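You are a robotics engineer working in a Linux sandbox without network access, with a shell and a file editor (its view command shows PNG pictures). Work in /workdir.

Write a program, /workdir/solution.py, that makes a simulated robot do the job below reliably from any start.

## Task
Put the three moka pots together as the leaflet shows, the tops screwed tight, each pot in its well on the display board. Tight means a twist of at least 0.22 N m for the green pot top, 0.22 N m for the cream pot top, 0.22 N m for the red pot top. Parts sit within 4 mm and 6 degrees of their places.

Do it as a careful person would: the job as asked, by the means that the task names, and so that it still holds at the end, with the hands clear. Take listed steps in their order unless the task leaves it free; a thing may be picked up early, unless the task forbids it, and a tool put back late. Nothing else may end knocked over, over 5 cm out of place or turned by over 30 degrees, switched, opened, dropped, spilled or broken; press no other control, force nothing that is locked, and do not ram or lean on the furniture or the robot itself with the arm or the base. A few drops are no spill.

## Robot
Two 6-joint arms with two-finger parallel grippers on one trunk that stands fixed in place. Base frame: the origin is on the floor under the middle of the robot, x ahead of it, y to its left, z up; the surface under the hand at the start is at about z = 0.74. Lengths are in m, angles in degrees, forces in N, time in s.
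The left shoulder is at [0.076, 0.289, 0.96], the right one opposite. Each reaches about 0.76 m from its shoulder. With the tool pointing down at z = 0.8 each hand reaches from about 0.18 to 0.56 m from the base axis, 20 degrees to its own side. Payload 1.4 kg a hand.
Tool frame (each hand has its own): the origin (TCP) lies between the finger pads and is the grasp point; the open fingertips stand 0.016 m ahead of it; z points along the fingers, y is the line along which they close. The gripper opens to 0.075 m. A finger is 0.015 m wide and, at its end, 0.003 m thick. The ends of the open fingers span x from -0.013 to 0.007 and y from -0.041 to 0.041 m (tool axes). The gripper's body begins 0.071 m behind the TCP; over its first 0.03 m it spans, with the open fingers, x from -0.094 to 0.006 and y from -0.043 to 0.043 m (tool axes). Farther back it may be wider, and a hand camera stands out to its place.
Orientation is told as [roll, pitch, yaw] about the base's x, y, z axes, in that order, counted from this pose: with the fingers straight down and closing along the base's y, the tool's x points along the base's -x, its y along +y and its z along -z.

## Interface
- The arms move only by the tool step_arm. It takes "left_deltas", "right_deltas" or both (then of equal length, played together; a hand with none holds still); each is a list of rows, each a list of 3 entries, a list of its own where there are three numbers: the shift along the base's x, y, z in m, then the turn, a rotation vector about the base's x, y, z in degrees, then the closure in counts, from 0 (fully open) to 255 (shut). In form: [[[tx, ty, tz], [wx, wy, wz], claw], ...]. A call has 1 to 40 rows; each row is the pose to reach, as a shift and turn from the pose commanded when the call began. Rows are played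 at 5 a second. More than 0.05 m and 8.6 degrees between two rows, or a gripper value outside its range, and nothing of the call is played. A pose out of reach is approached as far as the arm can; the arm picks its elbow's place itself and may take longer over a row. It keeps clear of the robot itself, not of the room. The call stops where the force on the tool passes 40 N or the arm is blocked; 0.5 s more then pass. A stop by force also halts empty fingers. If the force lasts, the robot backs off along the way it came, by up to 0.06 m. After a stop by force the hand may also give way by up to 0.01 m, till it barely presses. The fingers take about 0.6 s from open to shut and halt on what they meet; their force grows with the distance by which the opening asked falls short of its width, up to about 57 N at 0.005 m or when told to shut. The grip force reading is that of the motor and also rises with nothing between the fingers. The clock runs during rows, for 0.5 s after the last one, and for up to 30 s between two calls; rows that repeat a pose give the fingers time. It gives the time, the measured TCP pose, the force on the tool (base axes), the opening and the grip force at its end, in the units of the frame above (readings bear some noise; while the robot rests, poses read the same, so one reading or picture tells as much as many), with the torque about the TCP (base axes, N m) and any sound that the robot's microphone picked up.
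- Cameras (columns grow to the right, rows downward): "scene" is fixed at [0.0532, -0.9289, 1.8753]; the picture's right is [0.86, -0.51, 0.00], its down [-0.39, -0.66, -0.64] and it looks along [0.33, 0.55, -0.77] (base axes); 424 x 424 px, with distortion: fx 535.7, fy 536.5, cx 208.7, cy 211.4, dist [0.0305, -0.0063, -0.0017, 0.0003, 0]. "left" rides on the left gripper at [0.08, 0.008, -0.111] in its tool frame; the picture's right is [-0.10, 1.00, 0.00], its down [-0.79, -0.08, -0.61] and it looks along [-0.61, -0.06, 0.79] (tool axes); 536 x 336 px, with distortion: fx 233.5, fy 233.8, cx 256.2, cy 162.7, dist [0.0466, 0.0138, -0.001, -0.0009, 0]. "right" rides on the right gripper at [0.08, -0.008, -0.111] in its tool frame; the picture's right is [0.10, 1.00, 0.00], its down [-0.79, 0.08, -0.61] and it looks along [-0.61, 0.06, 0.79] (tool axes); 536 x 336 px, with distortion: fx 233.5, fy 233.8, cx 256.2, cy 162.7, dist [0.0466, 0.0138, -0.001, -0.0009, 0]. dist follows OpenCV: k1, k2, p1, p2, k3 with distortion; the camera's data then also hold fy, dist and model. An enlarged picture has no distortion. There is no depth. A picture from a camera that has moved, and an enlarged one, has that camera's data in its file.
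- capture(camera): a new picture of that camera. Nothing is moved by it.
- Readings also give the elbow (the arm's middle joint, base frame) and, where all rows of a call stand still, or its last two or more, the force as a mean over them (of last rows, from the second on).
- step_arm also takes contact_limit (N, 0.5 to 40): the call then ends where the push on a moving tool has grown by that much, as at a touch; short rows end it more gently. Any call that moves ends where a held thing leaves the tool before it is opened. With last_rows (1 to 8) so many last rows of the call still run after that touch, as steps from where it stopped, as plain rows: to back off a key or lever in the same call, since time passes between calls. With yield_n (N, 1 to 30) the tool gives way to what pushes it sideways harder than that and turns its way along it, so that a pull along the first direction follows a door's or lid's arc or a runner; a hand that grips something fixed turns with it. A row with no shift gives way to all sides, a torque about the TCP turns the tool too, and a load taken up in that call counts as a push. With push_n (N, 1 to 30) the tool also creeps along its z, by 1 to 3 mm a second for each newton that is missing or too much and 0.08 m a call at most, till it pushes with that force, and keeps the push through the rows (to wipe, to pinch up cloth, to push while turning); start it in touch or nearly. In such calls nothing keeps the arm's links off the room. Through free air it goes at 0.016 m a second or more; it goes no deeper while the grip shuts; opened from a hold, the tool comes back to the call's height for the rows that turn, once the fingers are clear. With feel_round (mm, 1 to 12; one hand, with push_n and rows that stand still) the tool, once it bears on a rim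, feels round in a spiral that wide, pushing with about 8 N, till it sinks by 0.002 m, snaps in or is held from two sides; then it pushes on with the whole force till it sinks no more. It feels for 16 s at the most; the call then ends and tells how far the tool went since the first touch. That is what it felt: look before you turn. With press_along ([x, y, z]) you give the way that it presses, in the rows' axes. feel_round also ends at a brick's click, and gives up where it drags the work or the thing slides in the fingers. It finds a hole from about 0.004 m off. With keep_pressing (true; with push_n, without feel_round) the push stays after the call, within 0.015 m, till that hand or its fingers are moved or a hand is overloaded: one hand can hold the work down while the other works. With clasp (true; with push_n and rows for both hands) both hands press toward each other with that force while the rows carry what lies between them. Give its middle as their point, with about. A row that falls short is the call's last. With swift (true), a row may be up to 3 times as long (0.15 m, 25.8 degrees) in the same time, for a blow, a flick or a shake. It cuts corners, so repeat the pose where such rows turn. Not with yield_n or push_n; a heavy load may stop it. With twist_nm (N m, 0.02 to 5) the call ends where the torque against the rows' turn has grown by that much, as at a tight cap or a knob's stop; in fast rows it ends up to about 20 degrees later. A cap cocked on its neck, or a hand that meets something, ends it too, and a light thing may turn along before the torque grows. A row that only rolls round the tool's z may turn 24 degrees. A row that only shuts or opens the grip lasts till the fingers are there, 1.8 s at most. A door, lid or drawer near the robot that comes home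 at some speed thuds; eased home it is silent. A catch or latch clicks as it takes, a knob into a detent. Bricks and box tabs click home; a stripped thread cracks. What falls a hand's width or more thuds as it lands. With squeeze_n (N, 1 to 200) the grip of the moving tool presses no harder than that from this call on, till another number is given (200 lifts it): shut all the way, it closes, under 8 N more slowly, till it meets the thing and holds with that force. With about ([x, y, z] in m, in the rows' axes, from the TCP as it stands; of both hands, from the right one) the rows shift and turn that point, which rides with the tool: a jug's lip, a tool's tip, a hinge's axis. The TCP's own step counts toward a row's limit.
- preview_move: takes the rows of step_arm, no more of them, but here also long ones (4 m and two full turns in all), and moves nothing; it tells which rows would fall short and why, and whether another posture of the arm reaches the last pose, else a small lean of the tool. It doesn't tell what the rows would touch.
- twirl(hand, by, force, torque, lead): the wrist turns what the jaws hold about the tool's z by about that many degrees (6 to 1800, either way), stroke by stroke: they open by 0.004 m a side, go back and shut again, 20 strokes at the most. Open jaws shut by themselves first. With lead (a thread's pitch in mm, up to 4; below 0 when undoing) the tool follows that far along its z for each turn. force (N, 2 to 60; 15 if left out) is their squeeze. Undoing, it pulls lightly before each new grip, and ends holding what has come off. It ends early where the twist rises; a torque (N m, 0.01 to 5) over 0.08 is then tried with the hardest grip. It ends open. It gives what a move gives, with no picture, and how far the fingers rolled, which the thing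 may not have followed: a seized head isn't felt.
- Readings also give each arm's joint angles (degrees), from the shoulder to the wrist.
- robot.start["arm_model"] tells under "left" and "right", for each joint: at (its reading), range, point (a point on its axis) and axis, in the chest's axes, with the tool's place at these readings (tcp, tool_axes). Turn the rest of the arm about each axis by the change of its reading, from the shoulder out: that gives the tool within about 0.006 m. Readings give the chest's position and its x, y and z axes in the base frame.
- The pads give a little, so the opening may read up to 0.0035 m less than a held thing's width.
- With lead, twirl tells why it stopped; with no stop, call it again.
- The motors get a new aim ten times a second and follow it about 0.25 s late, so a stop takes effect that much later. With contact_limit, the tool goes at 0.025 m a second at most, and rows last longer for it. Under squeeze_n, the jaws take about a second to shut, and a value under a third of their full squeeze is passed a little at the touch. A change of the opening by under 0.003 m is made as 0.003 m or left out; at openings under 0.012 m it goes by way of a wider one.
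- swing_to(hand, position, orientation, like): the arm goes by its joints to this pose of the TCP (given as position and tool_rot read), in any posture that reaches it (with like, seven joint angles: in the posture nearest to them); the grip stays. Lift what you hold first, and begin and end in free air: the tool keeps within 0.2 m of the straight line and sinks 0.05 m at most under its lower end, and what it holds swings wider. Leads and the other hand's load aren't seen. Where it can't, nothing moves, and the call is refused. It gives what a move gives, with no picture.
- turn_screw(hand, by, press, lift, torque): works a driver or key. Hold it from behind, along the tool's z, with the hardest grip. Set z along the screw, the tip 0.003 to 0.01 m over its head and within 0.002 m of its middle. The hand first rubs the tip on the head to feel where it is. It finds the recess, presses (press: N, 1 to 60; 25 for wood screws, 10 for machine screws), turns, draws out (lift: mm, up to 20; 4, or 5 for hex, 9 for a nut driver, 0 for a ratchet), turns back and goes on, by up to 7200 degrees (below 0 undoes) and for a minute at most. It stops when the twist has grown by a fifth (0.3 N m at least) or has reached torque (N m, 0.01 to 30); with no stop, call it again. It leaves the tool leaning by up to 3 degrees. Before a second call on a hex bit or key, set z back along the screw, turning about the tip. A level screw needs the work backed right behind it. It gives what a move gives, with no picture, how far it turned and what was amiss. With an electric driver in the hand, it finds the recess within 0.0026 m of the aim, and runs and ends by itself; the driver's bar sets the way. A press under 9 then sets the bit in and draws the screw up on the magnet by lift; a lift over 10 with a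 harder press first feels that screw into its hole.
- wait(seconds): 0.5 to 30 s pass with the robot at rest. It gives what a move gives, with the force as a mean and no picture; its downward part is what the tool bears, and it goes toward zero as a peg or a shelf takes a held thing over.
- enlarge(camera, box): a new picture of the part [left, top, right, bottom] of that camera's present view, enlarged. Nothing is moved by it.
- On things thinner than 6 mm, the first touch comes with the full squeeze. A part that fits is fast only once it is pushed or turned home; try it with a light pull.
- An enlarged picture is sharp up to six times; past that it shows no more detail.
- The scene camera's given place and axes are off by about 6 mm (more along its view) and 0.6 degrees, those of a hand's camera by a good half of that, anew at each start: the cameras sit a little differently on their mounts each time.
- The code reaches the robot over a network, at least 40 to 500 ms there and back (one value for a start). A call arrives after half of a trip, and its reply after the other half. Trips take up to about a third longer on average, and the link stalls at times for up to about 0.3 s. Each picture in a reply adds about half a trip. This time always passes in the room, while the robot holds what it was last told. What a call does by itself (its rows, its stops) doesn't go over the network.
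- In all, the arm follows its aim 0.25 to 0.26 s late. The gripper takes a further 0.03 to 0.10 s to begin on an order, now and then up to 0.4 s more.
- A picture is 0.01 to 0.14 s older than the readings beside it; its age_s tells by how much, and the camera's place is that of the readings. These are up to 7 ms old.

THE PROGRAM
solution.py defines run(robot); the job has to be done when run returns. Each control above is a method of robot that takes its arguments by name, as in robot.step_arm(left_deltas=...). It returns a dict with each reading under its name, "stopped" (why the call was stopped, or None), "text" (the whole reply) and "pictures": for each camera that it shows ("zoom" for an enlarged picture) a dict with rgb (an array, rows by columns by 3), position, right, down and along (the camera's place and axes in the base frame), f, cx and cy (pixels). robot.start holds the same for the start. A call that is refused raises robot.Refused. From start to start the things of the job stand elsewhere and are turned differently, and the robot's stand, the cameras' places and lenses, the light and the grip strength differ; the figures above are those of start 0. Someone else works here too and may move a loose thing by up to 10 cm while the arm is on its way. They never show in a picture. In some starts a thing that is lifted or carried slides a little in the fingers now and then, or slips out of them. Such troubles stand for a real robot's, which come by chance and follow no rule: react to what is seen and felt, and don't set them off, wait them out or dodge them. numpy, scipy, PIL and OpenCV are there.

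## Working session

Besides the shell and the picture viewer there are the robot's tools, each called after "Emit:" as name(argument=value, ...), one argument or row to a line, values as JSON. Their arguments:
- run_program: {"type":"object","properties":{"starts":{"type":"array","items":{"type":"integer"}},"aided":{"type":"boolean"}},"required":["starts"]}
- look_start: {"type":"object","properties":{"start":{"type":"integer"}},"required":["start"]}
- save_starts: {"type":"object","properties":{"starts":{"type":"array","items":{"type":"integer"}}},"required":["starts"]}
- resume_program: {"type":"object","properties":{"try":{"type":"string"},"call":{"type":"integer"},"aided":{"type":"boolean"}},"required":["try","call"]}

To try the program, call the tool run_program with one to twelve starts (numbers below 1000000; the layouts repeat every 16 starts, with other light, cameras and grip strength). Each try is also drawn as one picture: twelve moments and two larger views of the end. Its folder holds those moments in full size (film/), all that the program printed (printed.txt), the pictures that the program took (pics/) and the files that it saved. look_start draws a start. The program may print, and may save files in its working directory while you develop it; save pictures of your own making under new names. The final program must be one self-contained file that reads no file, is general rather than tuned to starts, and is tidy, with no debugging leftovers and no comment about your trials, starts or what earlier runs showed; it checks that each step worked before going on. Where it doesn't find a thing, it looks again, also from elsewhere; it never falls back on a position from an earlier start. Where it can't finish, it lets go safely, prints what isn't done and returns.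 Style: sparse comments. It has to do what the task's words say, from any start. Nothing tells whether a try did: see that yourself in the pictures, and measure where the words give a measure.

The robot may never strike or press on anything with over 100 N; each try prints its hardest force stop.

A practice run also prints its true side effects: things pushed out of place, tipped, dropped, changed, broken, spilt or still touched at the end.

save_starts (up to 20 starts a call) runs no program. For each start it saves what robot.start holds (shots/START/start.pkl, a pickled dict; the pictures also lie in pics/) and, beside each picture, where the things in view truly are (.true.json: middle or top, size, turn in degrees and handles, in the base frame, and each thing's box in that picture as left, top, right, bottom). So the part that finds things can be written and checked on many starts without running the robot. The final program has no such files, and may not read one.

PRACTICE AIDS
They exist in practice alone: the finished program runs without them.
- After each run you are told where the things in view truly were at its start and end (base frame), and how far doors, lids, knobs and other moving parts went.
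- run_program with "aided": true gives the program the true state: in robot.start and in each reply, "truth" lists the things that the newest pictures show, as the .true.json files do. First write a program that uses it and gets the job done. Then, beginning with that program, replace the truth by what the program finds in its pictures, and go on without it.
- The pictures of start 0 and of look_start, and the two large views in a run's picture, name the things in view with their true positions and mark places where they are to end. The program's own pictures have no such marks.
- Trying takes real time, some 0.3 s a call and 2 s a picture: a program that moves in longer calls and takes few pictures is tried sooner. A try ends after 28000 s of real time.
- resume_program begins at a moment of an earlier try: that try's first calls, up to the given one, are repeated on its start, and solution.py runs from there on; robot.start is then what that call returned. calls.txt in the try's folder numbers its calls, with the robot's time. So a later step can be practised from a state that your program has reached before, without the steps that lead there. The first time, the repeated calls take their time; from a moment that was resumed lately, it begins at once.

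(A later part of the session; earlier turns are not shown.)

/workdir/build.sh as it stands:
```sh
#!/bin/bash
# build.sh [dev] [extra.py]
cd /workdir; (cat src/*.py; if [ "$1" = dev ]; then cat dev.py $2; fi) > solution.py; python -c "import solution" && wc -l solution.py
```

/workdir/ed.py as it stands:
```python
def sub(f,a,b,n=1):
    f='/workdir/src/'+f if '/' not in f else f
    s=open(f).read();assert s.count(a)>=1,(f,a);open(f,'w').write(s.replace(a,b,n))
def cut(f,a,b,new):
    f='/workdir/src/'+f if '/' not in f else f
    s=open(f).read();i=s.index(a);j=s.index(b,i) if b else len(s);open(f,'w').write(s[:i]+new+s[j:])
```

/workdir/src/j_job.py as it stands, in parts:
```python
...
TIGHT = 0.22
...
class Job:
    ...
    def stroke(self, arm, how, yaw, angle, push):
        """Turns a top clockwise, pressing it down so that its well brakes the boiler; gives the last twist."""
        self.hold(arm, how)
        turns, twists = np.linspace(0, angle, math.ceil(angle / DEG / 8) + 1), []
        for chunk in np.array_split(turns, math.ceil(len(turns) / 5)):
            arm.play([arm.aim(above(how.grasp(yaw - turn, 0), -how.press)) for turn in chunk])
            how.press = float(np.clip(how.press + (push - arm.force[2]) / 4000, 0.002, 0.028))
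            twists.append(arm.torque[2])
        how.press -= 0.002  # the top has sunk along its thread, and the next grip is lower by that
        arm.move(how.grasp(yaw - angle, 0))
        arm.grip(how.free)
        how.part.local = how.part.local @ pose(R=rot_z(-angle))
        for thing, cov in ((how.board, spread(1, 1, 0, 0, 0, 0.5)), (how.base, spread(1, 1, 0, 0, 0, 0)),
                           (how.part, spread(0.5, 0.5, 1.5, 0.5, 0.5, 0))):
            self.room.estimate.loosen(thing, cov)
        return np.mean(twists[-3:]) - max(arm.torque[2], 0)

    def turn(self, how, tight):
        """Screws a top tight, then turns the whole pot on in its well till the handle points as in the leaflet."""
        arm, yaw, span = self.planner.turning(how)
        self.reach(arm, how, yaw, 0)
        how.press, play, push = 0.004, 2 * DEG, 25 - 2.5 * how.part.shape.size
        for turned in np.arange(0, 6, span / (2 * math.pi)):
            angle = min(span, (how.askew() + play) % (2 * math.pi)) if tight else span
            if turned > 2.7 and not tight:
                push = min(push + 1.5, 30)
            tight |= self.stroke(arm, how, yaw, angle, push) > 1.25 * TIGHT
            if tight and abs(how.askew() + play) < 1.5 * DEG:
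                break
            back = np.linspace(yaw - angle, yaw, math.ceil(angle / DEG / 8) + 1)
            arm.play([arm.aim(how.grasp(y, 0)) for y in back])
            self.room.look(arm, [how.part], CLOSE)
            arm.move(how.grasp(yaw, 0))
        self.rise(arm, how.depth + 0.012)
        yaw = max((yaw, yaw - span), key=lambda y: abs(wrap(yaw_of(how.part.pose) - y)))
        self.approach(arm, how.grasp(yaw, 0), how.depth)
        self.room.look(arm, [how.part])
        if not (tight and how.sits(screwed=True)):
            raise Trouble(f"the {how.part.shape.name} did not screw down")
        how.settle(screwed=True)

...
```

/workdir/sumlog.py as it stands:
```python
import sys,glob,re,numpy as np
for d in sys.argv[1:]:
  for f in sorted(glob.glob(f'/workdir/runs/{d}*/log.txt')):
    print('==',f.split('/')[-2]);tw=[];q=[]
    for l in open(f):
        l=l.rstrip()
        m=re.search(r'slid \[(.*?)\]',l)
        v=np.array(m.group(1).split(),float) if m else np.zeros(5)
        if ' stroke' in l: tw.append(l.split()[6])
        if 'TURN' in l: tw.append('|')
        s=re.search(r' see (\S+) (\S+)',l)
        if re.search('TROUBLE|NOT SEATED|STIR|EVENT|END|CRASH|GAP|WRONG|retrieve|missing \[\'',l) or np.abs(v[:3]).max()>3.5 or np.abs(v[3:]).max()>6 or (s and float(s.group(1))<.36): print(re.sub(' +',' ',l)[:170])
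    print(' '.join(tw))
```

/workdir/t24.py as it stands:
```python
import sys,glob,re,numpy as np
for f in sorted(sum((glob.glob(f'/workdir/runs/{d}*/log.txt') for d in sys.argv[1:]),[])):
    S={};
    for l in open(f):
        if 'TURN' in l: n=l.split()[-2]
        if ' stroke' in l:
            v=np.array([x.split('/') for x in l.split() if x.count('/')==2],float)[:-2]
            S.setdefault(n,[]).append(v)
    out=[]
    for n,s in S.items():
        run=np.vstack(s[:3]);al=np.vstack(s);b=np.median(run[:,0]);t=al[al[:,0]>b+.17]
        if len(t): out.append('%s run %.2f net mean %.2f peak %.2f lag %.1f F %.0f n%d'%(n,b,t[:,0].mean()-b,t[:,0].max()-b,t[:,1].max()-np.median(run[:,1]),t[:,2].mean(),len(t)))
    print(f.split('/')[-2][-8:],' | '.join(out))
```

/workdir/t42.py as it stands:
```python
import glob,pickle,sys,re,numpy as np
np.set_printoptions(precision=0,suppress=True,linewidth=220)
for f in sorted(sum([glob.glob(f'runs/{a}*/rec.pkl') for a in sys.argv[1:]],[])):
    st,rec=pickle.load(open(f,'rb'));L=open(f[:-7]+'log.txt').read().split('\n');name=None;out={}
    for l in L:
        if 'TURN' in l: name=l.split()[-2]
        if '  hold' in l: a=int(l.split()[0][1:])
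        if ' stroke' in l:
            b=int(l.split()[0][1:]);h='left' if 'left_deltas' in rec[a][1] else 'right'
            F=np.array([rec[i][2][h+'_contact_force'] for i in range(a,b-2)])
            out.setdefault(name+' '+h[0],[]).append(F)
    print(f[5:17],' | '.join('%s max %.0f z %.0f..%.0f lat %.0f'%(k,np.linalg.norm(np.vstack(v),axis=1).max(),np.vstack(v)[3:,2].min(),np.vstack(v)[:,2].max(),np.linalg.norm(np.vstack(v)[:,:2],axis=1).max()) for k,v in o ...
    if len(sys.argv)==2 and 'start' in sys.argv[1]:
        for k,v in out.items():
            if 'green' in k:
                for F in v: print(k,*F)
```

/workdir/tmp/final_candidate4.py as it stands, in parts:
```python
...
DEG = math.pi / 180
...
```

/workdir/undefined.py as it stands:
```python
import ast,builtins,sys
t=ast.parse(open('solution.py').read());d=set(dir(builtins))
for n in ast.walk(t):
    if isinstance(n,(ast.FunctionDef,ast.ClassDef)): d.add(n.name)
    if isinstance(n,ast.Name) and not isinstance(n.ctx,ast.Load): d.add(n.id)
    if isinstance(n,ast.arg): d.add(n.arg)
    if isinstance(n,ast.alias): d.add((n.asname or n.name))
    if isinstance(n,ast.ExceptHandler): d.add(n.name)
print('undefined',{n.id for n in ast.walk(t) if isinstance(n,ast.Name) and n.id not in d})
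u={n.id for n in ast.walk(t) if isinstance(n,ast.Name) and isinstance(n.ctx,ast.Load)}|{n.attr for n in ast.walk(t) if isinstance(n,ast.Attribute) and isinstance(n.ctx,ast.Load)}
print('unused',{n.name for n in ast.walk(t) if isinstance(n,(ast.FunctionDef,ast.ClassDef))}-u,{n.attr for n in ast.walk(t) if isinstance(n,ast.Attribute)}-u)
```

Emit:
run_program(
  starts=[193,194,195,201,205,206,207],
  aided=true,
)

```text
start 193: the program ran to its end; ended at 1184 s after 683 calls; force stops 0; side effects: none; picture: runs/047_start193/film.png
truly, at the start (base frame, m): beech display board middle [0.323, -0.068, 0.749], turned -92.0 degrees; small boiler middle [0.308, 0.346, 0.766], turned -130.0 degrees; small coffee funnel middle [0.57, -0.132, 0.768], turned -81.0 degrees; small filter plate middle [0.473, 0.015, 0.762], turned -81.0 degrees; green pot lid middle [0.294, -0.462, 0.754], turned 10.0 degrees; medium boiler middle [0.521, 0.142, 0.77], turned 164.0 degrees; medium coffee funnel middle [0.573, 0.027, 0.766], turned -81.0 degrees; medium filter plate middle [0.485, -0.064, 0.762], turned -81.0 degrees; cream pot lid middle [0.326, 0.207, 0.754], turned 99.0 degrees; large boiler middle [0.644, 0.191, 0.774], turned 92.0 degrees; large coffee funnel middle [0.558, -0.053, 0.776], turned -81.0 degrees; large filter plate middle [0.497, -0.143, 0.762], turned -81.0 degrees; red pot lid middle [0.548, 0.307, 0.754], turned 36.0 degrees; green pot top middle [0.561, -0.249, 0.773], turned -7.0 degrees; cream pot top middle [0.313, -0.339, 0.777], turned 9.0 degrees; red pot top middle [0.518, -0.401, 0.781], turned -128.0 degrees
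truly, at the end (base frame, m): beech display board middle [0.323, -0.068, 0.749], turned -92.0 degrees; small boiler middle [0.333, 0.068, 0.778], turned 62.0 degrees; green pot lid middle [0.334, 0.069, 0.869], turned -11.0 degrees; medium boiler middle [0.329, -0.062, 0.782], turned 3.0 degrees; cream pot lid middle [0.329, -0.062, 0.885], turned 63.0 degrees; large boiler middle [0.324, -0.198, 0.786], turned 71.0 degrees; red pot lid middle [0.324, -0.198, 0.901], turned -29.0 degrees; green pot top middle [0.332, 0.058, 0.827], turned -93.0 degrees; cream pot top middle [0.328, -0.073, 0.839], turned -92.0 degrees; red pot top middle [0.324, -0.209, 0.851], turned -90.0 degrees
medium boiler: the medium boiler is not where it was
small boiler: stopped in row 4 (left hand): the held thing left the tool; the commanded pose is now the measured one
all three pots are put together

start 194: the program ran to its end; ended at 1048 s after 659 calls; force stops 0; side effects: none; picture: runs/047_start194/film.png
truly, at the start (base frame, m): beech display board middle [0.275, -0.024, 0.749], turned -97.0 degrees; small boiler middle [0.52, 0.265, 0.766], turned -147.0 degrees; small coffee funnel middle [0.532, -0.128, 0.762], turned -98.0 degrees; small filter plate middle [0.411, 0.06, 0.762], turned -90.0 degrees; green pot lid middle [0.323, -0.436, 0.754], turned 123.0 degrees; medium boiler middle [0.241, 0.288, 0.77], turned 76.0 degrees; medium coffee funnel middle [0.519, 0.06, 0.766], turned -94.0 degrees; medium filter plate middle [0.411, -0.02, 0.762], turned -90.0 degrees; large boiler middle [0.372, 0.302, 0.774], turned -81.0 degrees; large coffee funnel middle [0.485, -0.02, 0.776], turned -90.0 degrees; large filter plate middle [0.411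, -0.1, 0.762], turned -90.0 degrees; red pot lid middle [0.354, 0.427, 0.754], turned -122.0 degrees; green pot top middle [0.435, -0.241, 0.773], turned -4.0 degrees; cream pot top middle [0.264, -0.3, 0.777], turned 34.0 degrees; red pot top middle [0.526, -0.375, 0.781], turned -99.0 degrees; beech parts rack middle [0.443, -0.02, 0.75], turned -90.0 degrees
truly, at the end (base frame, m): beech display board middle [0.274, -0.023, 0.749], turned -97.0 degrees; small boiler middle [0.296, 0.111, 0.778], turned 59.0 degrees; green pot lid middle [0.295, 0.11, 0.869], turned -151.0 degrees; medium boiler middle [0.279, -0.018, 0.782], turned -72.0 degrees; cream pot lid middle [0.279, -0.019, 0.885], turned 91.0 degrees; large boiler middle [0.262, -0.153, 0.786], turned -174.0 degrees; red pot lid middle [0.263, -0.154, 0.901], turned 145.0 degrees; green pot top middle [0.294, 0.1, 0.827], turned -99.0 degrees; cream pot top middle [0.278, -0.029, 0.839], turned -97.0 degrees; red pot top middle [0.261, -0.164, 0.851], turned -98.0 degrees
red top: the red top is not where it was
all three pots are put together

start 195: the program ran to its end; ended at 1139 s after 607 calls; force stops 0; side effects: none; picture: runs/047_start195/film.png
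truly, at the start (base frame, m): beech display board middle [0.358, -0.087, 0.749], turned -92.0 degrees; small boiler middle [0.502, 0.079, 0.766], turned -117.0 degrees; small coffee funnel middle [0.576, -0.196, 0.768], turned -87.0 degrees; small filter plate middle [0.494, -0.04, 0.762], turned -87.0 degrees; green pot lid middle [0.33, -0.544, 0.754], turned 102.0 degrees; medium boiler middle [0.335, 0.179, 0.77], turned -117.0 degrees; medium coffee funnel middle [0.604, 0.072, 0.766], turned -59.0 degrees; medium filter plate middle [0.498, -0.12, 0.762], turned -87.0 degrees; cream pot lid middle [0.339, 0.326, 0.754], turned 18.0 degrees; large boiler middle [0.49, 0.205, 0.774], turned -99.0 degrees; large coffee funnel middle [0.572, -0.117, 0.776], turned -87.0 degrees; large filter plate middle [0.502, -0.2, 0.762], turned -87.0 degrees; red pot lid middle [0.722, 0.218, 0.754], turned 93.0 degrees; green pot top middle [0.541, -0.306, 0.773], turned 0.0 degrees; cream pot top middle [0.445, -0.466, 0.777], turned -79.0 degrees; red pot top middle [0.627, -0.415, 0.781], turned -33.0 degrees
truly, at the end (base frame, m): beech display board middle [0.357, -0.086, 0.749], turned -92.0 degrees; small boiler middle [0.366, 0.048, 0.778], turned 2.0 degrees; green pot lid middle [0.366, 0.05, 0.869], turned 86.0 degrees; medium boiler middle [0.361, -0.082, 0.782], turned -74.0 degrees; cream pot lid middle [0.361, -0.081, 0.885], turned -40.0 degrees; large boiler middle [0.357, -0.216, 0.786], turned 145.0 degrees; red pot lid middle [0.357, -0.215, 0.901], turned 39.0 degrees; green pot top middle [0.366, 0.038, 0.827], turned -92.0 degrees; cream pot top middle [0.361, -0.093, 0.839], turned -91.0 degrees; red pot top middle [0.356, -0.226, 0.851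], turned -92.0 degrees
large boiler: the large boiler is not where it was
all three pots are put together

start 201: the program ran to its end; ended at 1274 s after 743 calls; force stops 0; side effects: none; picture: runs/047_start201/film.png
truly, at the start (base frame, m): beech display board middle [0.247, 0.083, 0.749], turned -93.0 degrees; small boiler middle [0.573, 0.256, 0.766], turned 17.0 degrees; small coffee funnel middle [0.504, -0.092, 0.768], turned -86.0 degrees; small filter plate middle [0.419, 0.063, 0.762], turned -86.0 degrees; green pot lid middle [0.247, -0.44, 0.754], turned 3.0 degrees; medium boiler middle [0.334, 0.386, 0.77], turned -178.0 degrees; medium coffee funnel middle [0.493, 0.068, 0.772], turned -86.0 degrees; medium filter plate middle [0.424, -0.017, 0.762], turned -86.0 degrees; cream pot lid middle [0.223, 0.388, 0.754], turned -76.0 degrees; large boiler middle [0.412, 0.249, 0.774], turned 157.0 degrees; large coffee funnel middle [0.498, -0.012, 0.776], turned -86.0 degrees; large filter plate middle [0.43, -0.097, 0.762], turned -86.0 degrees; red pot lid middle [0.478, 0.368, 0.754], turned -22.0 degrees; green pot top middle [0.447, -0.245, 0.773], turned 3.0 degrees; cream pot top middle [0.261, -0.237, 0.777], turned 13.0 degrees; red pot top middle [0.398, -0.416, 0.781], turned 140.0 degrees
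truly, at the end (base frame, m): beech display board middle [0.245, 0.082, 0.749], turned -93.0 degrees; small boiler middle [0.257, 0.216, 0.778], turned 130.0 degrees; green pot lid middle [0.258, 0.216, 0.869], turned 152.0 degrees; medium boiler middle [0.249, 0.087, 0.782], turned -5.0 degrees; cream pot lid middle [0.25, 0.087, 0.885], turned 166.0 degrees; large boiler middle [0.244, -0.047, 0.786], turned -174.0 degrees; red pot lid middle [0.244, -0.047, 0.901], turned -94.0 degrees; green pot top middle [0.257, 0.205, 0.827], turned -94.0 degrees; cream pot top middle [0.249, 0.076, 0.839], turned -93.0 degrees; red pot top middle [0.243, -0.058, 0.851], turned -91.0 degrees
large funnel: stopped in row 7 (right hand): the held thing left the tool; the commanded pose is now the measured one
medium plate: stopped in row 3 (right hand): the held thing left the tool; the commanded pose is now the measured one
cream top: the cream top is not where it was
all three pots are put together

start 205: the program ran to its end; ended at 978 s after 612 calls; force stops 0; side effects: none; picture: runs/047_start205/film.png
truly, at the start (base frame, m): beech display board middle [0.304, -0.13, 0.749], turned -92.0 degrees; small boiler middle [0.555, 0.161, 0.766], turned 80.0 degrees; small coffee funnel middle [0.516, -0.172, 0.768], turned -95.0 degrees; small filter plate middle [0.455, -0.007, 0.762], turned -95.0 degrees; green pot lid middle [0.309, -0.518, 0.754], turned -84.0 degrees; medium boiler middle [0.302, 0.351, 0.77], turned 175.0 degrees; medium coffee funnel middle [0.568, -0.015, 0.766], turned 95.0 degrees; medium filter plate middle [0.448, -0.087, 0.762], turned -95.0 degrees; cream pot lid middle [0.3, 0.159, 0.754], turned 82.0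 degrees; large boiler middle [0.429, 0.16, 0.774], turned 80.0 degrees; large coffee funnel middle [0.522, -0.092, 0.776], turned -95.0 degrees; large filter plate middle [0.442, -0.166, 0.762], turned -95.0 degrees; red pot lid middle [0.46, 0.355, 0.754], turned 144.0 degrees; green pot top middle [0.509, -0.321, 0.773], turned 10.0 degrees; cream pot top middle [0.292, -0.39, 0.777], turned 7.0 degrees; red pot top middle [0.558, -0.452, 0.781], turned -26.0 degrees
truly, at the end (base frame, m): beech display board middle [0.302, -0.13, 0.749], turned -92.0 degrees; small boiler middle [0.311, 0.005, 0.778], turned -87.0 degrees; green pot lid middle [0.311, 0.005, 0.869], turned 8.0 degrees; medium boiler middle [0.307, -0.127, 0.782], turned -165.0 degrees; cream pot lid middle [0.306, -0.127, 0.885], turned 53.0 degrees; large boiler middle [0.303, -0.262, 0.786], turned -30.0 degrees; red pot lid middle [0.304, -0.262, 0.901], turned 71.0 degrees; green pot top middle [0.311, -0.006, 0.827], turned -90.0 degrees; cream pot top middle [0.307, -0.137, 0.839], turned -91.0 degrees; red pot top middle [0.303, -0.272, 0.851], turned -92.0 degrees
small boiler: the small boiler is not where it was
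all three pots are put together

start 206: the program ran to its end; ended at 1041 s after 616 calls; force stops 0; side effects: none; picture: runs/047_start206/film.png
truly, at the start (base frame, m): beech display board middle [0.334, 0.032, 0.749], turned -87.0 degrees; small boiler middle [0.613, 0.284, 0.766], turned 103.0 degrees; small coffee funnel middle [0.516, -0.372, 0.762], turned 166.0 degrees; small filter plate middle [0.461, 0.11, 0.762], turned -90.0 degrees; green pot lid middle [0.271, -0.387, 0.754], turned -79.0 degrees; medium boiler middle [0.474, 0.481, 0.77], turned -16.0 degrees; medium coffee funnel middle [0.564, 0.13, 0.766], turned -149.0 degrees; medium filter plate middle [0.461, 0.03, 0.762], turned -90.0 degrees; cream pot lid middle [0.255, 0.34, 0.754], turned 97.0 degrees; large boiler middle [0.364, 0.325, 0.774], turned 76.0 degrees; large coffee funnel middle [0.504, 0.256, 0.77], turned -176.0 degrees; large filter plate middle [0.461, -0.05, 0.762], turned -90.0 degrees; red pot lid middle [0.309, 0.546, 0.754], turned -135.0 degrees; green pot top middle [0.526, -0.245, 0.773], turned 72.0 degrees; cream pot top middle [0.253, -0.255, 0.777], turned -93.0 degrees; red pot top middle [0.386, -0.242, 0.781], turned 7.0 degrees
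truly, at the end (base frame, m): beech display board middle [0.333, 0.032, 0.749], turned -87.0 degrees; small boiler middle [0.33, 0.167, 0.778], turned -109.0 degrees; green pot lid middle [0.33, 0.166, 0.869], turned 43.0 degrees; medium boiler middle [0.338, 0.038, 0.782], turned 19.0 degrees; cream pot lid middle [0.337, 0.039, 0.885], turned 1.0 degrees; large boiler middle [0.346, -0.098, 0.786], turned 174.0 degrees; red pot lid middle [0.346, -0.098, 0.901], turned 126.0 degrees; green pot top middle [0.33, 0.156, 0.827], turned -89.0 degrees; cream pot top middle [0.339, 0.028, 0.839], turned -86.0 degrees; red pot top middle [0.347, -0.109, 0.851], turned -85.0 degrees
all three pots are put together

start 207: the program ran to its end; ended at 1114 s after 661 calls; force stops 0; side effects: none; picture: runs/047_start207/film.png
truly, at the start (base frame, m): beech display board middle [0.346, 0.035, 0.749], turned -88.0 degrees; small boiler middle [0.552, 0.228, 0.766], turned -169.0 degrees; small coffee funnel middle [0.55, -0.044, 0.768], turned -95.0 degrees; small filter plate middle [0.49, 0.122, 0.762], turned -95.0 degrees; green pot lid middle [0.456, -0.385, 0.754], turned -158.0 degrees; medium boiler middle [0.339, 0.324, 0.77], turned -23.0 degrees; medium coffee funnel middle [0.564, 0.115, 0.772], turned -95.0 degrees; medium filter plate middle [0.484, 0.042, 0.762], turned -95.0 degrees; cream pot lid middle [0.313, 0.488, 0.754], turned 21.0 degrees; large boiler middle [0.451, 0.312, 0.774], turned 7.0 degrees; large coffee funnel middle [0.557, 0.036, 0.776], turned -95.0 degrees; large filter plate middle [0.477, -0.038, 0.762], turned -95.0 degrees; red pot lid middle [0.619, 0.44, 0.754], turned 138.0 degrees; green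 pot top middle [0.397, -0.231, 0.773], turned -179.0 degrees; cream pot top middle [0.288, -0.323, 0.777], turned -177.0 degrees; red pot top middle [0.577, -0.287, 0.781], turned 177.0 degrees
truly, at the end (base frame, m): beech display board middle [0.345, 0.035, 0.749], turned -89.0 degrees; small boiler middle [0.348, 0.17, 0.778], turned 135.0 degrees; green pot lid middle [0.348, 0.171, 0.869], turned -88.0 degrees; medium boiler middle [0.35, 0.041, 0.782], turned 109.0 degrees; cream pot lid middle [0.351, 0.041, 0.885], turned -58.0 degrees; large boiler middle [0.354, -0.096, 0.786], turned 43.0 degrees; red pot lid middle [0.354, -0.097, 0.901], turned 70.0 degrees; green pot top middle [0.348, 0.16, 0.827], turned -89.0 degrees; cream pot top middle [0.351, 0.03, 0.839], turned -89.0 degrees; red pot top middle [0.354, -0.106, 0.851], turned -87.0 degrees
medium boiler: the medium boiler is not where it was
all three pots are put together
```

```bash
cd /workdir; python t42.py 047; python t24.py 047; python -W ignore sumlog.py 047 | grep -v "see 0.00 0.00 display\|identify\|EVENT {" | cut -c1-150
```

```text
047_start193 red r max 23 z 11..23 lat 6 | cream r max 24 z 15..24 lat 6 | green l max 26 z 5..26 lat 6
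047_start194 red r max 24 z 8..24 lat 6 | cream l max 24 z 18..24 lat 6 | green l max 28 z 22..27 lat 5
047_start195 red r max 21 z 15..21 lat 6 | cream r max 26 z 16..26 lat 6 | green l max 26 z 19..26 lat 5
047_start201 red r max 24 z 12..24 lat 5 | cream l max 24 z 17..24 lat 6 | green l max 27 z 17..26 lat 6
047_start205 red r max 22 z 14..22 lat 5 | cream r max 25 z 18..24 lat 7 | green r max 27 z 18..27 lat 7
047_start206 red r max 22 z 15..22 lat 5 | cream l max 25 z 16..24 lat 5 | green l max 26 z 18..26 lat 5
047_start207 red r max 23 z 14..22 lat 6 | cream l max 24 z 5..24 lat 6 | green l max 27 z 20..26 lat 5
start193 red run 0.10 net mean 0.35 peak 0.47 lag 2.5 F 20 n10 | cream run 0.11 net mean 0.32 peak 0.38 lag 2.4 F 22 n5 | green run 0.08 net mean 0.34 peak 0.42 lag 2.7 F 24 n15
start194 red run 0.06 net mean 0.36 peak 0.42 lag 2.8 F 19 n11 | cream run 0.08 net mean 0.35 peak 0.43 lag 3.0 F 22 n6 | green run 0.09 net mean 0.28 peak 0.31 lag 2.4 F 24 n4
start195 red run 0.08 net mean 0.37 peak 0.44 lag 2.3 F 18 n3 | cream run 0.08 net mean 0.32 peak 0.38 lag 2.4 F 21 n13 | green run 0.12 net mean 0.28 peak 0.31 lag 2.2 F 24 n4
start201 red run 0.11 net mean 0.35 peak 0.42 lag 2.4 F 19 n9 | cream run 0.09 net mean 0.34 peak 0.41 lag 2.6 F 22 n5 | green run 0.09 net mean 0.31 peak 0.42 lag 2.3 F 23 n17
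start205 red run 0.10 net mean 0.35 peak 0.40 lag 2.5 F 19 n3 | cream run 0.10 net mean 0.33 peak 0.38 lag 2.2 F 20 n5 | green run 0.11 net mean 0.31 peak 0.40 lag 2.3 F 24 n16
start206 red run 0.07 net mean 0.36 peak 0.38 lag 2.5 F 18 n4 | cream run 0.06 net mean 0.31 peak 0.36 lag 2.6 F 22 n9 | green run 0.07 net mean 0.27 peak 0.32 lag 2.0 F 24 n16
start207 red run 0.11 net mean 0.40 peak 0.47 lag 3.1 F 19 n9 | cream run 0.09 net mean 0.30 peak 0.38 lag 2.5 F 21 n17 | green run 0.08 net mean 0.31 peak 0.40 lag 2.0 F 24 n10
== 047_start193
#68 p33 t125 TROUBLE in look the medium boiler is not where it was
#87 p41 t150 retrieve True medium boiler [ 570.3 143.4 739.1] tilt 0.1 yaw -0 | err [-14.7 13.4 -0.9] tilt 0 yaw 164
#121 p49 t213 TROUBLE in play stopped in row 4 (left hand): the held thing left the tool; the commanded pose is now the measured one
#140 p57 t234 retrieve True small boiler [ 362.4 310.7 739.2] tilt 0.1 yaw -0 | err [-16.6 10.7 -0.8] tilt 0 yaw -154
#683 p165 t1184 END cpu 132 []
| 0.08 0.01 0.09 0.33 0.50 0.36 | 0.13 0.10 -0.02 0.28 0.40 | 0.08 0.11 0.08 0.27 0.44 0.31 0.32 | 0.09
== 047_start194
#49 p26 t92 GAP 60.5 -> 60.0
#248 p83 t343 TROUBLE in look the red top is not where it was
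#258 p87 t354 retrieve True red top [ 515.6 -429.2 740.1] tilt 0.3 yaw -100 | err [ 1.8 26.9 0.1] tilt 0 yaw -99
#659 p172 t1048 END cpu 138 []
| 0.05 0.03 0.03 0.26 0.45 0.42 | 0.25 | 0.06 0.10 0.07 0.28 0.39 | 0.07 0.06 0.09 0.29 0.33
== 047_start195
#42 p27 t94 TROUBLE in look the large boiler is not where it was
#52 p31 t112 retrieve True large boiler [ 498.8 265.4 739.3] tilt 0.1 yaw -0 | err [-16.2 -1.6 -0.7] tilt 0 yaw -99
#157 p58 t288 see 0.74 0.82 medium funnel [ 409.2 7.7 896.9] tilt 0.5 | err [-14.8 -2.3 -0.1] tilt 1 yaw -89 slid [ 4. 1.6 1.1 -0.6 -0.3]
#159 p59 t291 see 0.78 0.83 medium funnel [336. -64.2 871.2] tilt 0.1 | err [-13. -2.2 0.2] tilt 0 yaw -90 slid [ 4.2 1.6 0.9 -0.7 -0.5]
#162 p60 t295 see 0.91 0.87 medium funnel [349.8 -80.1 826.2] tilt 0.4 | err [-14.2 -2.1 0.2] tilt 1 yaw -89 slid [ 4. 1.7 1.4 -0.8 -0.3]
#607 p146 t1139 END cpu 120 []
| 0.07 0.09 0.04 0.31 0.43 | 0.06 0.06 0.06 0.27 0.37 0.34 | 0.11 0.08 0.12 0.29 0.36
== 047_start201
#111 p40 t187 TROUBLE in play stopped in row 7 (right hand): the held thing left the tool; the commanded pose is now the measured one
#130 p48 t209 retrieve True large funnel [380.7 -87.2 743.1] tilt 59.6 | err [ -1.3 -29.2 33.1] tilt 60 yaw 146
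#147 p52 t272 see 0.35 0.82 large funnel [ 349.6 -308.4 751.2] tilt 0.0 | err [-7.4 -4.4 1.2] tilt 0 yaw -37 slid [ 0.1 -0.3 0.2 0.1 -0.3]
#261 p83 t433 TROUBLE in play stopped in row 3 (right hand): the held thing left the tool; the commanded pose is now the measured one
#284 p91 t458 retrieve True medium plate [336.6 -6.4 740.2] tilt 0.9 | err [-8.4 -5.4 0.2] tilt 0 yaw -91
#432 p121 t719 TROUBLE in look the cream top is not where it was
#457 p129 t750 retrieve True cream top [ 304.8 -203.2 739.6] tilt 0.1 yaw 13 | err [-8.5 -5.5 -0.4] tilt 0 yaw 14
#743 p178 t1274 END cpu 237 []
| 0.09 0.06 0.13 0.36 0.45 0.30 | 0.05 0.06 0.11 0.34 0.35 | 0.10 0.07 0.08 0.27 0.33 0.37 0.36 | 0.27
== 047_start205
#88 p39 t144 TROUBLE in look the small boiler is not where it was
#98 p43 t156 retrieve True small boiler [ 592. 221.1 740. ] tilt 0.1 yaw 0 | err [ 0. -16.9 -0. ] tilt 0 yaw 81
#158 p59 t241 see 0.78 0.82 medium funnel [ 284.9 -153.3 867.3] tilt 0.6 | err [ -0.1 -14.3 0.3] tilt 1 yaw 100 slid [ 3.8 0. 0.3 0.7 -0.4]
#161 p60 t243 see 0.92 0.87 medium funnel [ 306.2 -140.7 825.5] tilt 0.2 | err [ 0.2 -15.7 0.5] tilt 0 yaw 100 slid [ 3.7 -0. 0.5 0.7 -0.4]
#612 p147 t978 END cpu 121 []
| 0.03 0.09 0.08 0.32 0.36 | 0.04 0.12 0.08 0.34 0.40 | 0.11 0.06 0.12 0.26 0.36 0.35 0.44
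== 047_start206
#616 p141 t1041 END cpu 109 []
| 0.07 0.07 0.07 0.28 0.37 | 0.04 0.05 0.05 0.24 0.37 0.34 | 0.00 0.07 0.08 0.24 0.33 0.23 0.30
== 047_start207
#67 p33 t116 TROUBLE in look the medium boiler is not where it was
#81 p37 t132 retrieve True medium boiler [ 400.8 296.4 738.9] tilt 0.1 yaw 0 | err [-4.2 -1.6 -1.1] tilt 0 yaw -23
#656 p151 t1103 STIR r lag [-0.5 -0.5 -0.6] 0.0 F [ 0. -1.1 -0.4] Tz 0.01 gap 14.8
#661 p152 t1114 END cpu 121 []
| 0.06 0.12 0.08 0.32 0.48 0.40 | 0.04 0.11 0.07 0.21 0.38 0.36 0.34 | 0.09 | 0.07 0.09 0.08 0.29 0.32 0.33
```

```bash
cd /workdir; rm -rf src_bak7; cp -r src src_bak7; cat > tmp/e.py <<'EOF'
from ed import *
sub('src/j_job.py','''        turns, twists = np.linspace(0, angle, math.ceil(angle / DEG / 8) + 1), []
        for chunk in np.array_split(turns, math.ceil(len(turns) / 5)):
''','''        twists = []
        for chunk in np.array_split(np.linspace(0, angle, 26), 6):
''')
sub('src/j_job.py','''        how.press, play, push = 0.004, 2 * DEG, 25 - 2.5 * how.part.shape.size
''','''        how.press, play, size = 0.004, 2.5 * DEG, how.part.shape.size
''')
sub('src/j_job.py','''            if turned > 2.7 and not tight:
                push = min(push + 1.5, 30)
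            tight |= self.stroke(arm, how, yaw, angle, push) > 1.25 * TIGHT
''','''            firm = angle < span if tight else turned > 2.7
            tight |= self.stroke(arm, how, yaw, angle, 29 - 4 * size if firm else 25 - 2.5 * size) > 1.25 * TIGHT
''')
EOF
PYTHONPATH=. python tmp/e.py; ./build.sh dev; python undefined.py; awk 'length>120' src/*.py; sed -n '/def stroke/,/def mount/p' src/j_job.py
```

```text
2036 solution.py
undefined set()
unused {'__getattr__'} {'told'}
    def stroke(self, arm, how, yaw, angle, push):
        """Turns a top clockwise, pressing it down so that its well brakes the boiler; gives the last twist."""
        self.hold(arm, how)
        twists = []
        for chunk in np.array_split(np.linspace(0, angle, 26), 6):
            arm.play([arm.aim(above(how.grasp(yaw - turn, 0), -how.press)) for turn in chunk])
            how.press = float(np.clip(how.press + (push - arm.force[2]) / 4000, 0.002, 0.028))
            twists.append(arm.torque[2])
        how.press -= 0.002  # the top has sunk along its thread, and the next grip is lower by that
        arm.move(how.grasp(yaw - angle, 0))
        arm.grip(how.free)
        how.part.local = how.part.local @ pose(R=rot_z(-angle))
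        for thing, cov in ((how.board, spread(1, 1, 0, 0, 0, 0.5)), (how.base, spread(1, 1, 0, 0, 0, 0)),
                           (how.part, spread(0.5, 0.5, 1.5, 0.5, 0.5, 0))):
            self.room.estimate.loosen(thing, cov)
        return np.mean(twists[-3:]) - max(arm.torque[2], 0)

    def turn(self, how, tight):
        """Screws a top tight, then turns the whole pot on in its well till the handle points as in the leaflet."""
        arm, yaw, span = self.planner.turning(how)
        self.reach(arm, how, yaw, 0)
        how.press, play, size = 0.004, 2.5 * DEG, how.part.shape.size
        for turned in np.arange(0, 6, span / (2 * math.pi)):
            angle = min(span, (how.askew() + play) % (2 * math.pi)) if tight else span
            firm = angle < span if tight else turned > 2.7
            tight |= self.stroke(arm, how, yaw, angle, 29 - 4 * size if firm else 25 - 2.5 * size) > 1.25 * TIGHT
            if tight and abs(how.askew() + play) < 1.5 * DEG:
                break
            back = np.linspace(yaw - angle, yaw, math.ceil(angle / DEG / 8) + 1)
            arm.play([arm.aim(how.grasp(y, 0)) for y in back])
            self.room.look(arm, [how.part], CLOSE)
            arm.move(how.grasp(yaw, 0))
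        self.rise(arm, how.depth + 0.012)
        yaw = max((yaw, yaw - span), key=lambda y: abs(wrap(yaw_of(how.part.pose) - y)))
        self.approach(arm, how.grasp(yaw, 0), how.depth)
        self.room.look(arm, [how.part])
        if not (tight and how.sits(screwed=True)):
            raise Trouble(f"the {how.part.shape.name} did not screw down")
        how.settle(screwed=True)

    def screw(self, how):
        self.turn(how, tight=False)
        for _ in range(2):
            if abs(how.askew()) > 2.5 * DEG:
                self.turn(how, tight=True)

    def mount(self, how):
```

```bash
cd /workdir && ls && diff -r src src_bak7; ./build.sh dev && python undefined.py && tail -60 solution.py
```

```text
build.sh
cal1.py
cal2.py
cal3.py
calls.py
dev.py
devlib.py
ed.py
embed.py
exp1.py
exp2.py
exp3.py
exp4.py
exp5.py
exp6.py
exp_collect.py
exp_hand.py
exp_survey.py
exp_zoom.py
ghost.py
hand1.py
hand2.py
kin0.py
lay.py
log.txt
meas0.py
meas1.py
meas2.py
meas3.py
mk.sh
mont.py
off.py
pics
pics.py
rec.pkl
rep.py
rt.py
runs
shots
solution.py
src
src_bak5
src_bak6
src_bak7
start0
stats.py
sumlog.py
t1.py
t10.py
t11.py
t12.py
t13.py
t14.py
t15.py
t16.py
t17.py
t18.py
t19.py
t2.py
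t20.py
t21.py
t22.py
t23.py
t24.py
t25.py
t26.py
t27.py
t28.py
t29.py
t2b.py
t3.py
t30.py
t31.py
t32.py
t33.py
t34.py
t35.py
t36.py
t37.py
t38.py
t39.py
t4.py
t40.py
t41.py
t42.py
t5.py
t6.py
t7.py
t8.py
t9.py
tmp
undefined.py
x_drop.py
x_flip.py
x_slip.py
xlib.py
diff -r src/j_job.py src_bak7/j_job.py
236,237c236,237
<         twists = []
<         for chunk in np.array_split(np.linspace(0, angle, 26), 6):
---
>         turns, twists = np.linspace(0, angle, math.ceil(angle / DEG / 8) + 1), []
>         for chunk in np.array_split(turns, math.ceil(len(turns) / 5)):
254c254
<         how.press, play, size = 0.004, 2.5 * DEG, how.part.shape.size
---
>         how.press, play, push = 0.004, 2 * DEG, 25 - 2.5 * how.part.shape.size
257,258c257,259
<             firm = angle < span if tight else turned > 2.7
<             tight |= self.stroke(arm, how, yaw, angle, 29 - 4 * size if firm else 25 - 2.5 * size) > 1.25 * TIGHT
---
>             if turned > 2.7 and not tight:
>                 push = min(push + 1.5, 30)
>             tight |= self.stroke(arm, how, yaw, angle, push) > 1.25 * TIGHT
2036 solution.py
undefined set()
unused {'__getattr__'} {'told'}
def _arm(a): return '%s lag %s %.1f F %s Tz %.2f gap %.1f'%(a.name[0],(a.read[:3,3]-a.command[:3,3])*1e3,rotvec(a.read[:3,:3]@a.command[:3,:3].T)[2]/DEG,a.force,a.torque[2],a.gap*1e3)
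_sights={};_tw=[]
def _learned(r,room,*a,**k): _sights.clear();_sights.update(r)
def _looked(r,room,arm,at,box=None):
    for t in at: t is room.board and _sights.get(t,(0,))[0]>.5 or LOG('  see','%.2f %.2f'%_sights.get(t,(0,0))[:2],_cmp(t),'slid %s'%(motion(_ih[0],t.local,np.array([0,0,-.012]))*([1e3]*3+[1/DEG]*3))[:5] if t.held else '')
    bad=[t.shape.name+' %.2f'%s.quality for t,s in _sights.items() if s.share>.5 and not s.credible]
    if bad or not at: LOG('  credible',sum(s.credible for s in _sights.values()),'doubt',bad)
def _identified(r,room,shots,wanted,*a):
    e={t.shape.name:(t.at-_tpose(_S.truth[t.shape.name])[:3,3])*1e3 for t in wanted if t in room.known and t.shape.name in _S.truth}
    LOG('identify',len(shots),'missing',[t.shape.name for t in wanted if t not in room.known],'WRONG '*any(norm(v)>25 for v in e.values())+str([n for n,v in e.items() if norm(v)>25]),'median err',np.median(list(e.values()),0) if e else '')
def _stroked(r,j,arm,how,*a):
    b=_S.truth.get(how.base.shape.name);LOG(' stroke',' '.join('%.0f'%(x/DEG) for x in a[:2]),'%.2f'%r,*_tw[1:],'press %.0f'%(how.press*1e3),'boiler yaw before',b and b['yaw'])
def _sits(r,how,*a,**k):
    off=how.misfit(*a,**k)[0]
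    if norm(off)<.03 and not how.part.held: LOG(' seated' if r else ' NOT SEATED',how.part.shape.name,off*1e3,'%.1f'%_tilt(inv(how.base.pose)@how.part.pose),'base',_cmp(how.base))
_rc={};_limit=[6,12]
def _recov(j,arm,how):
    LOG('RECOVER');_rc[how.part]=_rc.get(how.part,0)+1
    if _rc[how.part]>=_limit[0]: how.failures=99
    if sum(_rc.values())>_limit[1]: raise RuntimeError('dev abort')
_wrap(Room,'learn',None,_learned);_wrap(Room,'look',None,_looked);_wrap(Room,'identify',None,_identified)
_wrap(Planner,'taking',None,lambda p,j,how:LOG('PICK',how.part.shape.name,p.arm.name,'tilt %.0f yaw %.0f cost %.0f'%(p.tilt/DEG,p.yaw/DEG,p.cost)))
_wrap(Planner,'putting',None,lambda p,j,*a:LOG(' put',p[0] and (p[0][0]*1e3,round(p[0][1]/DEG)),'yaw %.0f'%(p[1]/DEG)))
_wrap(Room,'retrieve',None,lambda r,room,shots,t,*s:LOG('retrieve',t in room.known,_cmp(t)))
_wrap(Handling,'sits',None,_sits);_wrap(Job,'mount');_wrap(Job,'recover',_recov);_wrap(Job,'look_round',lambda j,p:LOG('FIND',p*1e3));_wrap(Job,'set_down',lambda *a:LOG('EVENT set down'))
_wrap(Job,'stroke',lambda *a:_tw.clear(),_stroked);_wrap(Job,'turn',lambda j,how,**k:LOG('TURN',how.part.shape.name))
_wrap(Arm,'play',None,lambda r,a,*x,**k:_tw.append('%.2f/%.1f/%.0f'%(a.torque[2],rotvec(a.read[:3,:3]@a.command[:3,:3].T)[2]/DEG,a.force[2])))
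_wrap(Arm,'creep',None,lambda r,a,T,**k:LOG('  creep miss',(a.pose[:3,3]-T[:3,3])*1e3,_arm(a)))
_wrap(Arm,'stir',None,lambda r,a,*x:LOG('  STIR',_arm(a)))
_wrap(Job,'hold',None,lambda r,j,a,how:LOG('  hold %.1f'%((a.gap-how.width)*1e3),_arm(a)))
_ih=[np.eye(4)]
_wrap(Job,'pick',None,lambda r,j,how:_ih.__setitem__(0,how.part.local.copy()))
_wrap(Job,'check',lambda j,a,how,*x:abs(a.gap-_g[0])>.0005 and (LOG('  GAP %.1f -> %.1f'%(_g[0]*1e3,a.gap*1e3)),_g.__setitem__(0,a.gap)));_g=[0]
_wrap(Job,'hold',None,lambda r,j,a,how:_g.__setitem__(0,a.gap));_wrap(Job,'press_home',lambda *a:LOG('EVENT press home'))
_wrap(Job,'turn_over',lambda *a:LOG('EVENT turn over'));_holes=holes
def holes(*a):
    h=_holes(*a);LOG('  holes %.2f'%h);return h
_judge=judge;_sc=[]
def judge(shots,shape,T,*a):
    s=_judge(shots,shape,T,*a);t=_S.truth.get(shape.name)
    if t: _sc.append((s,norm(apply(T,shape.mark/2)-t['centre'])*1e3,_tilt(T)))
    return s
_wrap(Room,'retrieve',lambda *a:_sc.clear(),lambda *a:LOG('scores',*['%.2f d%.0f t%.0f;'%s for s in sorted(_sc)[::-1][:2]+[s for s in sorted(_sc)[::-1] if s[1]>30][:1]]))
def _verdict():
    T=_S.truth;b=T.get('display board');out=[]
    for i in range(3 if b else 0):
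        w=apply(_tpose(b),Board.wells[i]);h=.752+.052+.008*i
        for k,z in zip(KINDS,(.752,.7612,h-.0016,h-.01,h-.01+.061+.008*i)):
            t=T[Round(k,i).name];d=(_tpose(t)[:3,3]-(*w[:2],z))*1e3
            if KINDS.index(k)>KINDS.index(UPTO): continue
            if norm(d)>3.3 or t['tilt']>3 or (k=='top' and abs(wrap((t['yaw']-b['yaw'])*DEG))>4*DEG): out.append('%s %s tilt %s yaw %.0f'%(Round(k,i).name,d,t['tilt'],t['yaw']-b['yaw']))
    return out
UPTO='lid';_run=run
def run(robot):
    global _S
    _S=Spy(robot);t0=time.process_time()
    try: _run(_S)
    except Exception: LOG('CRASH',traceback.format_exc());print(traceback.format_exc()[-500:])
    LOG('END cpu %.0f'%(time.process_time()-t0),_verdict());open('log.txt','w').write('\n'.join(_log)+'\n')
    pickle.dump((_S.start,_S.rec),open('rec.pkl','wb'))
```

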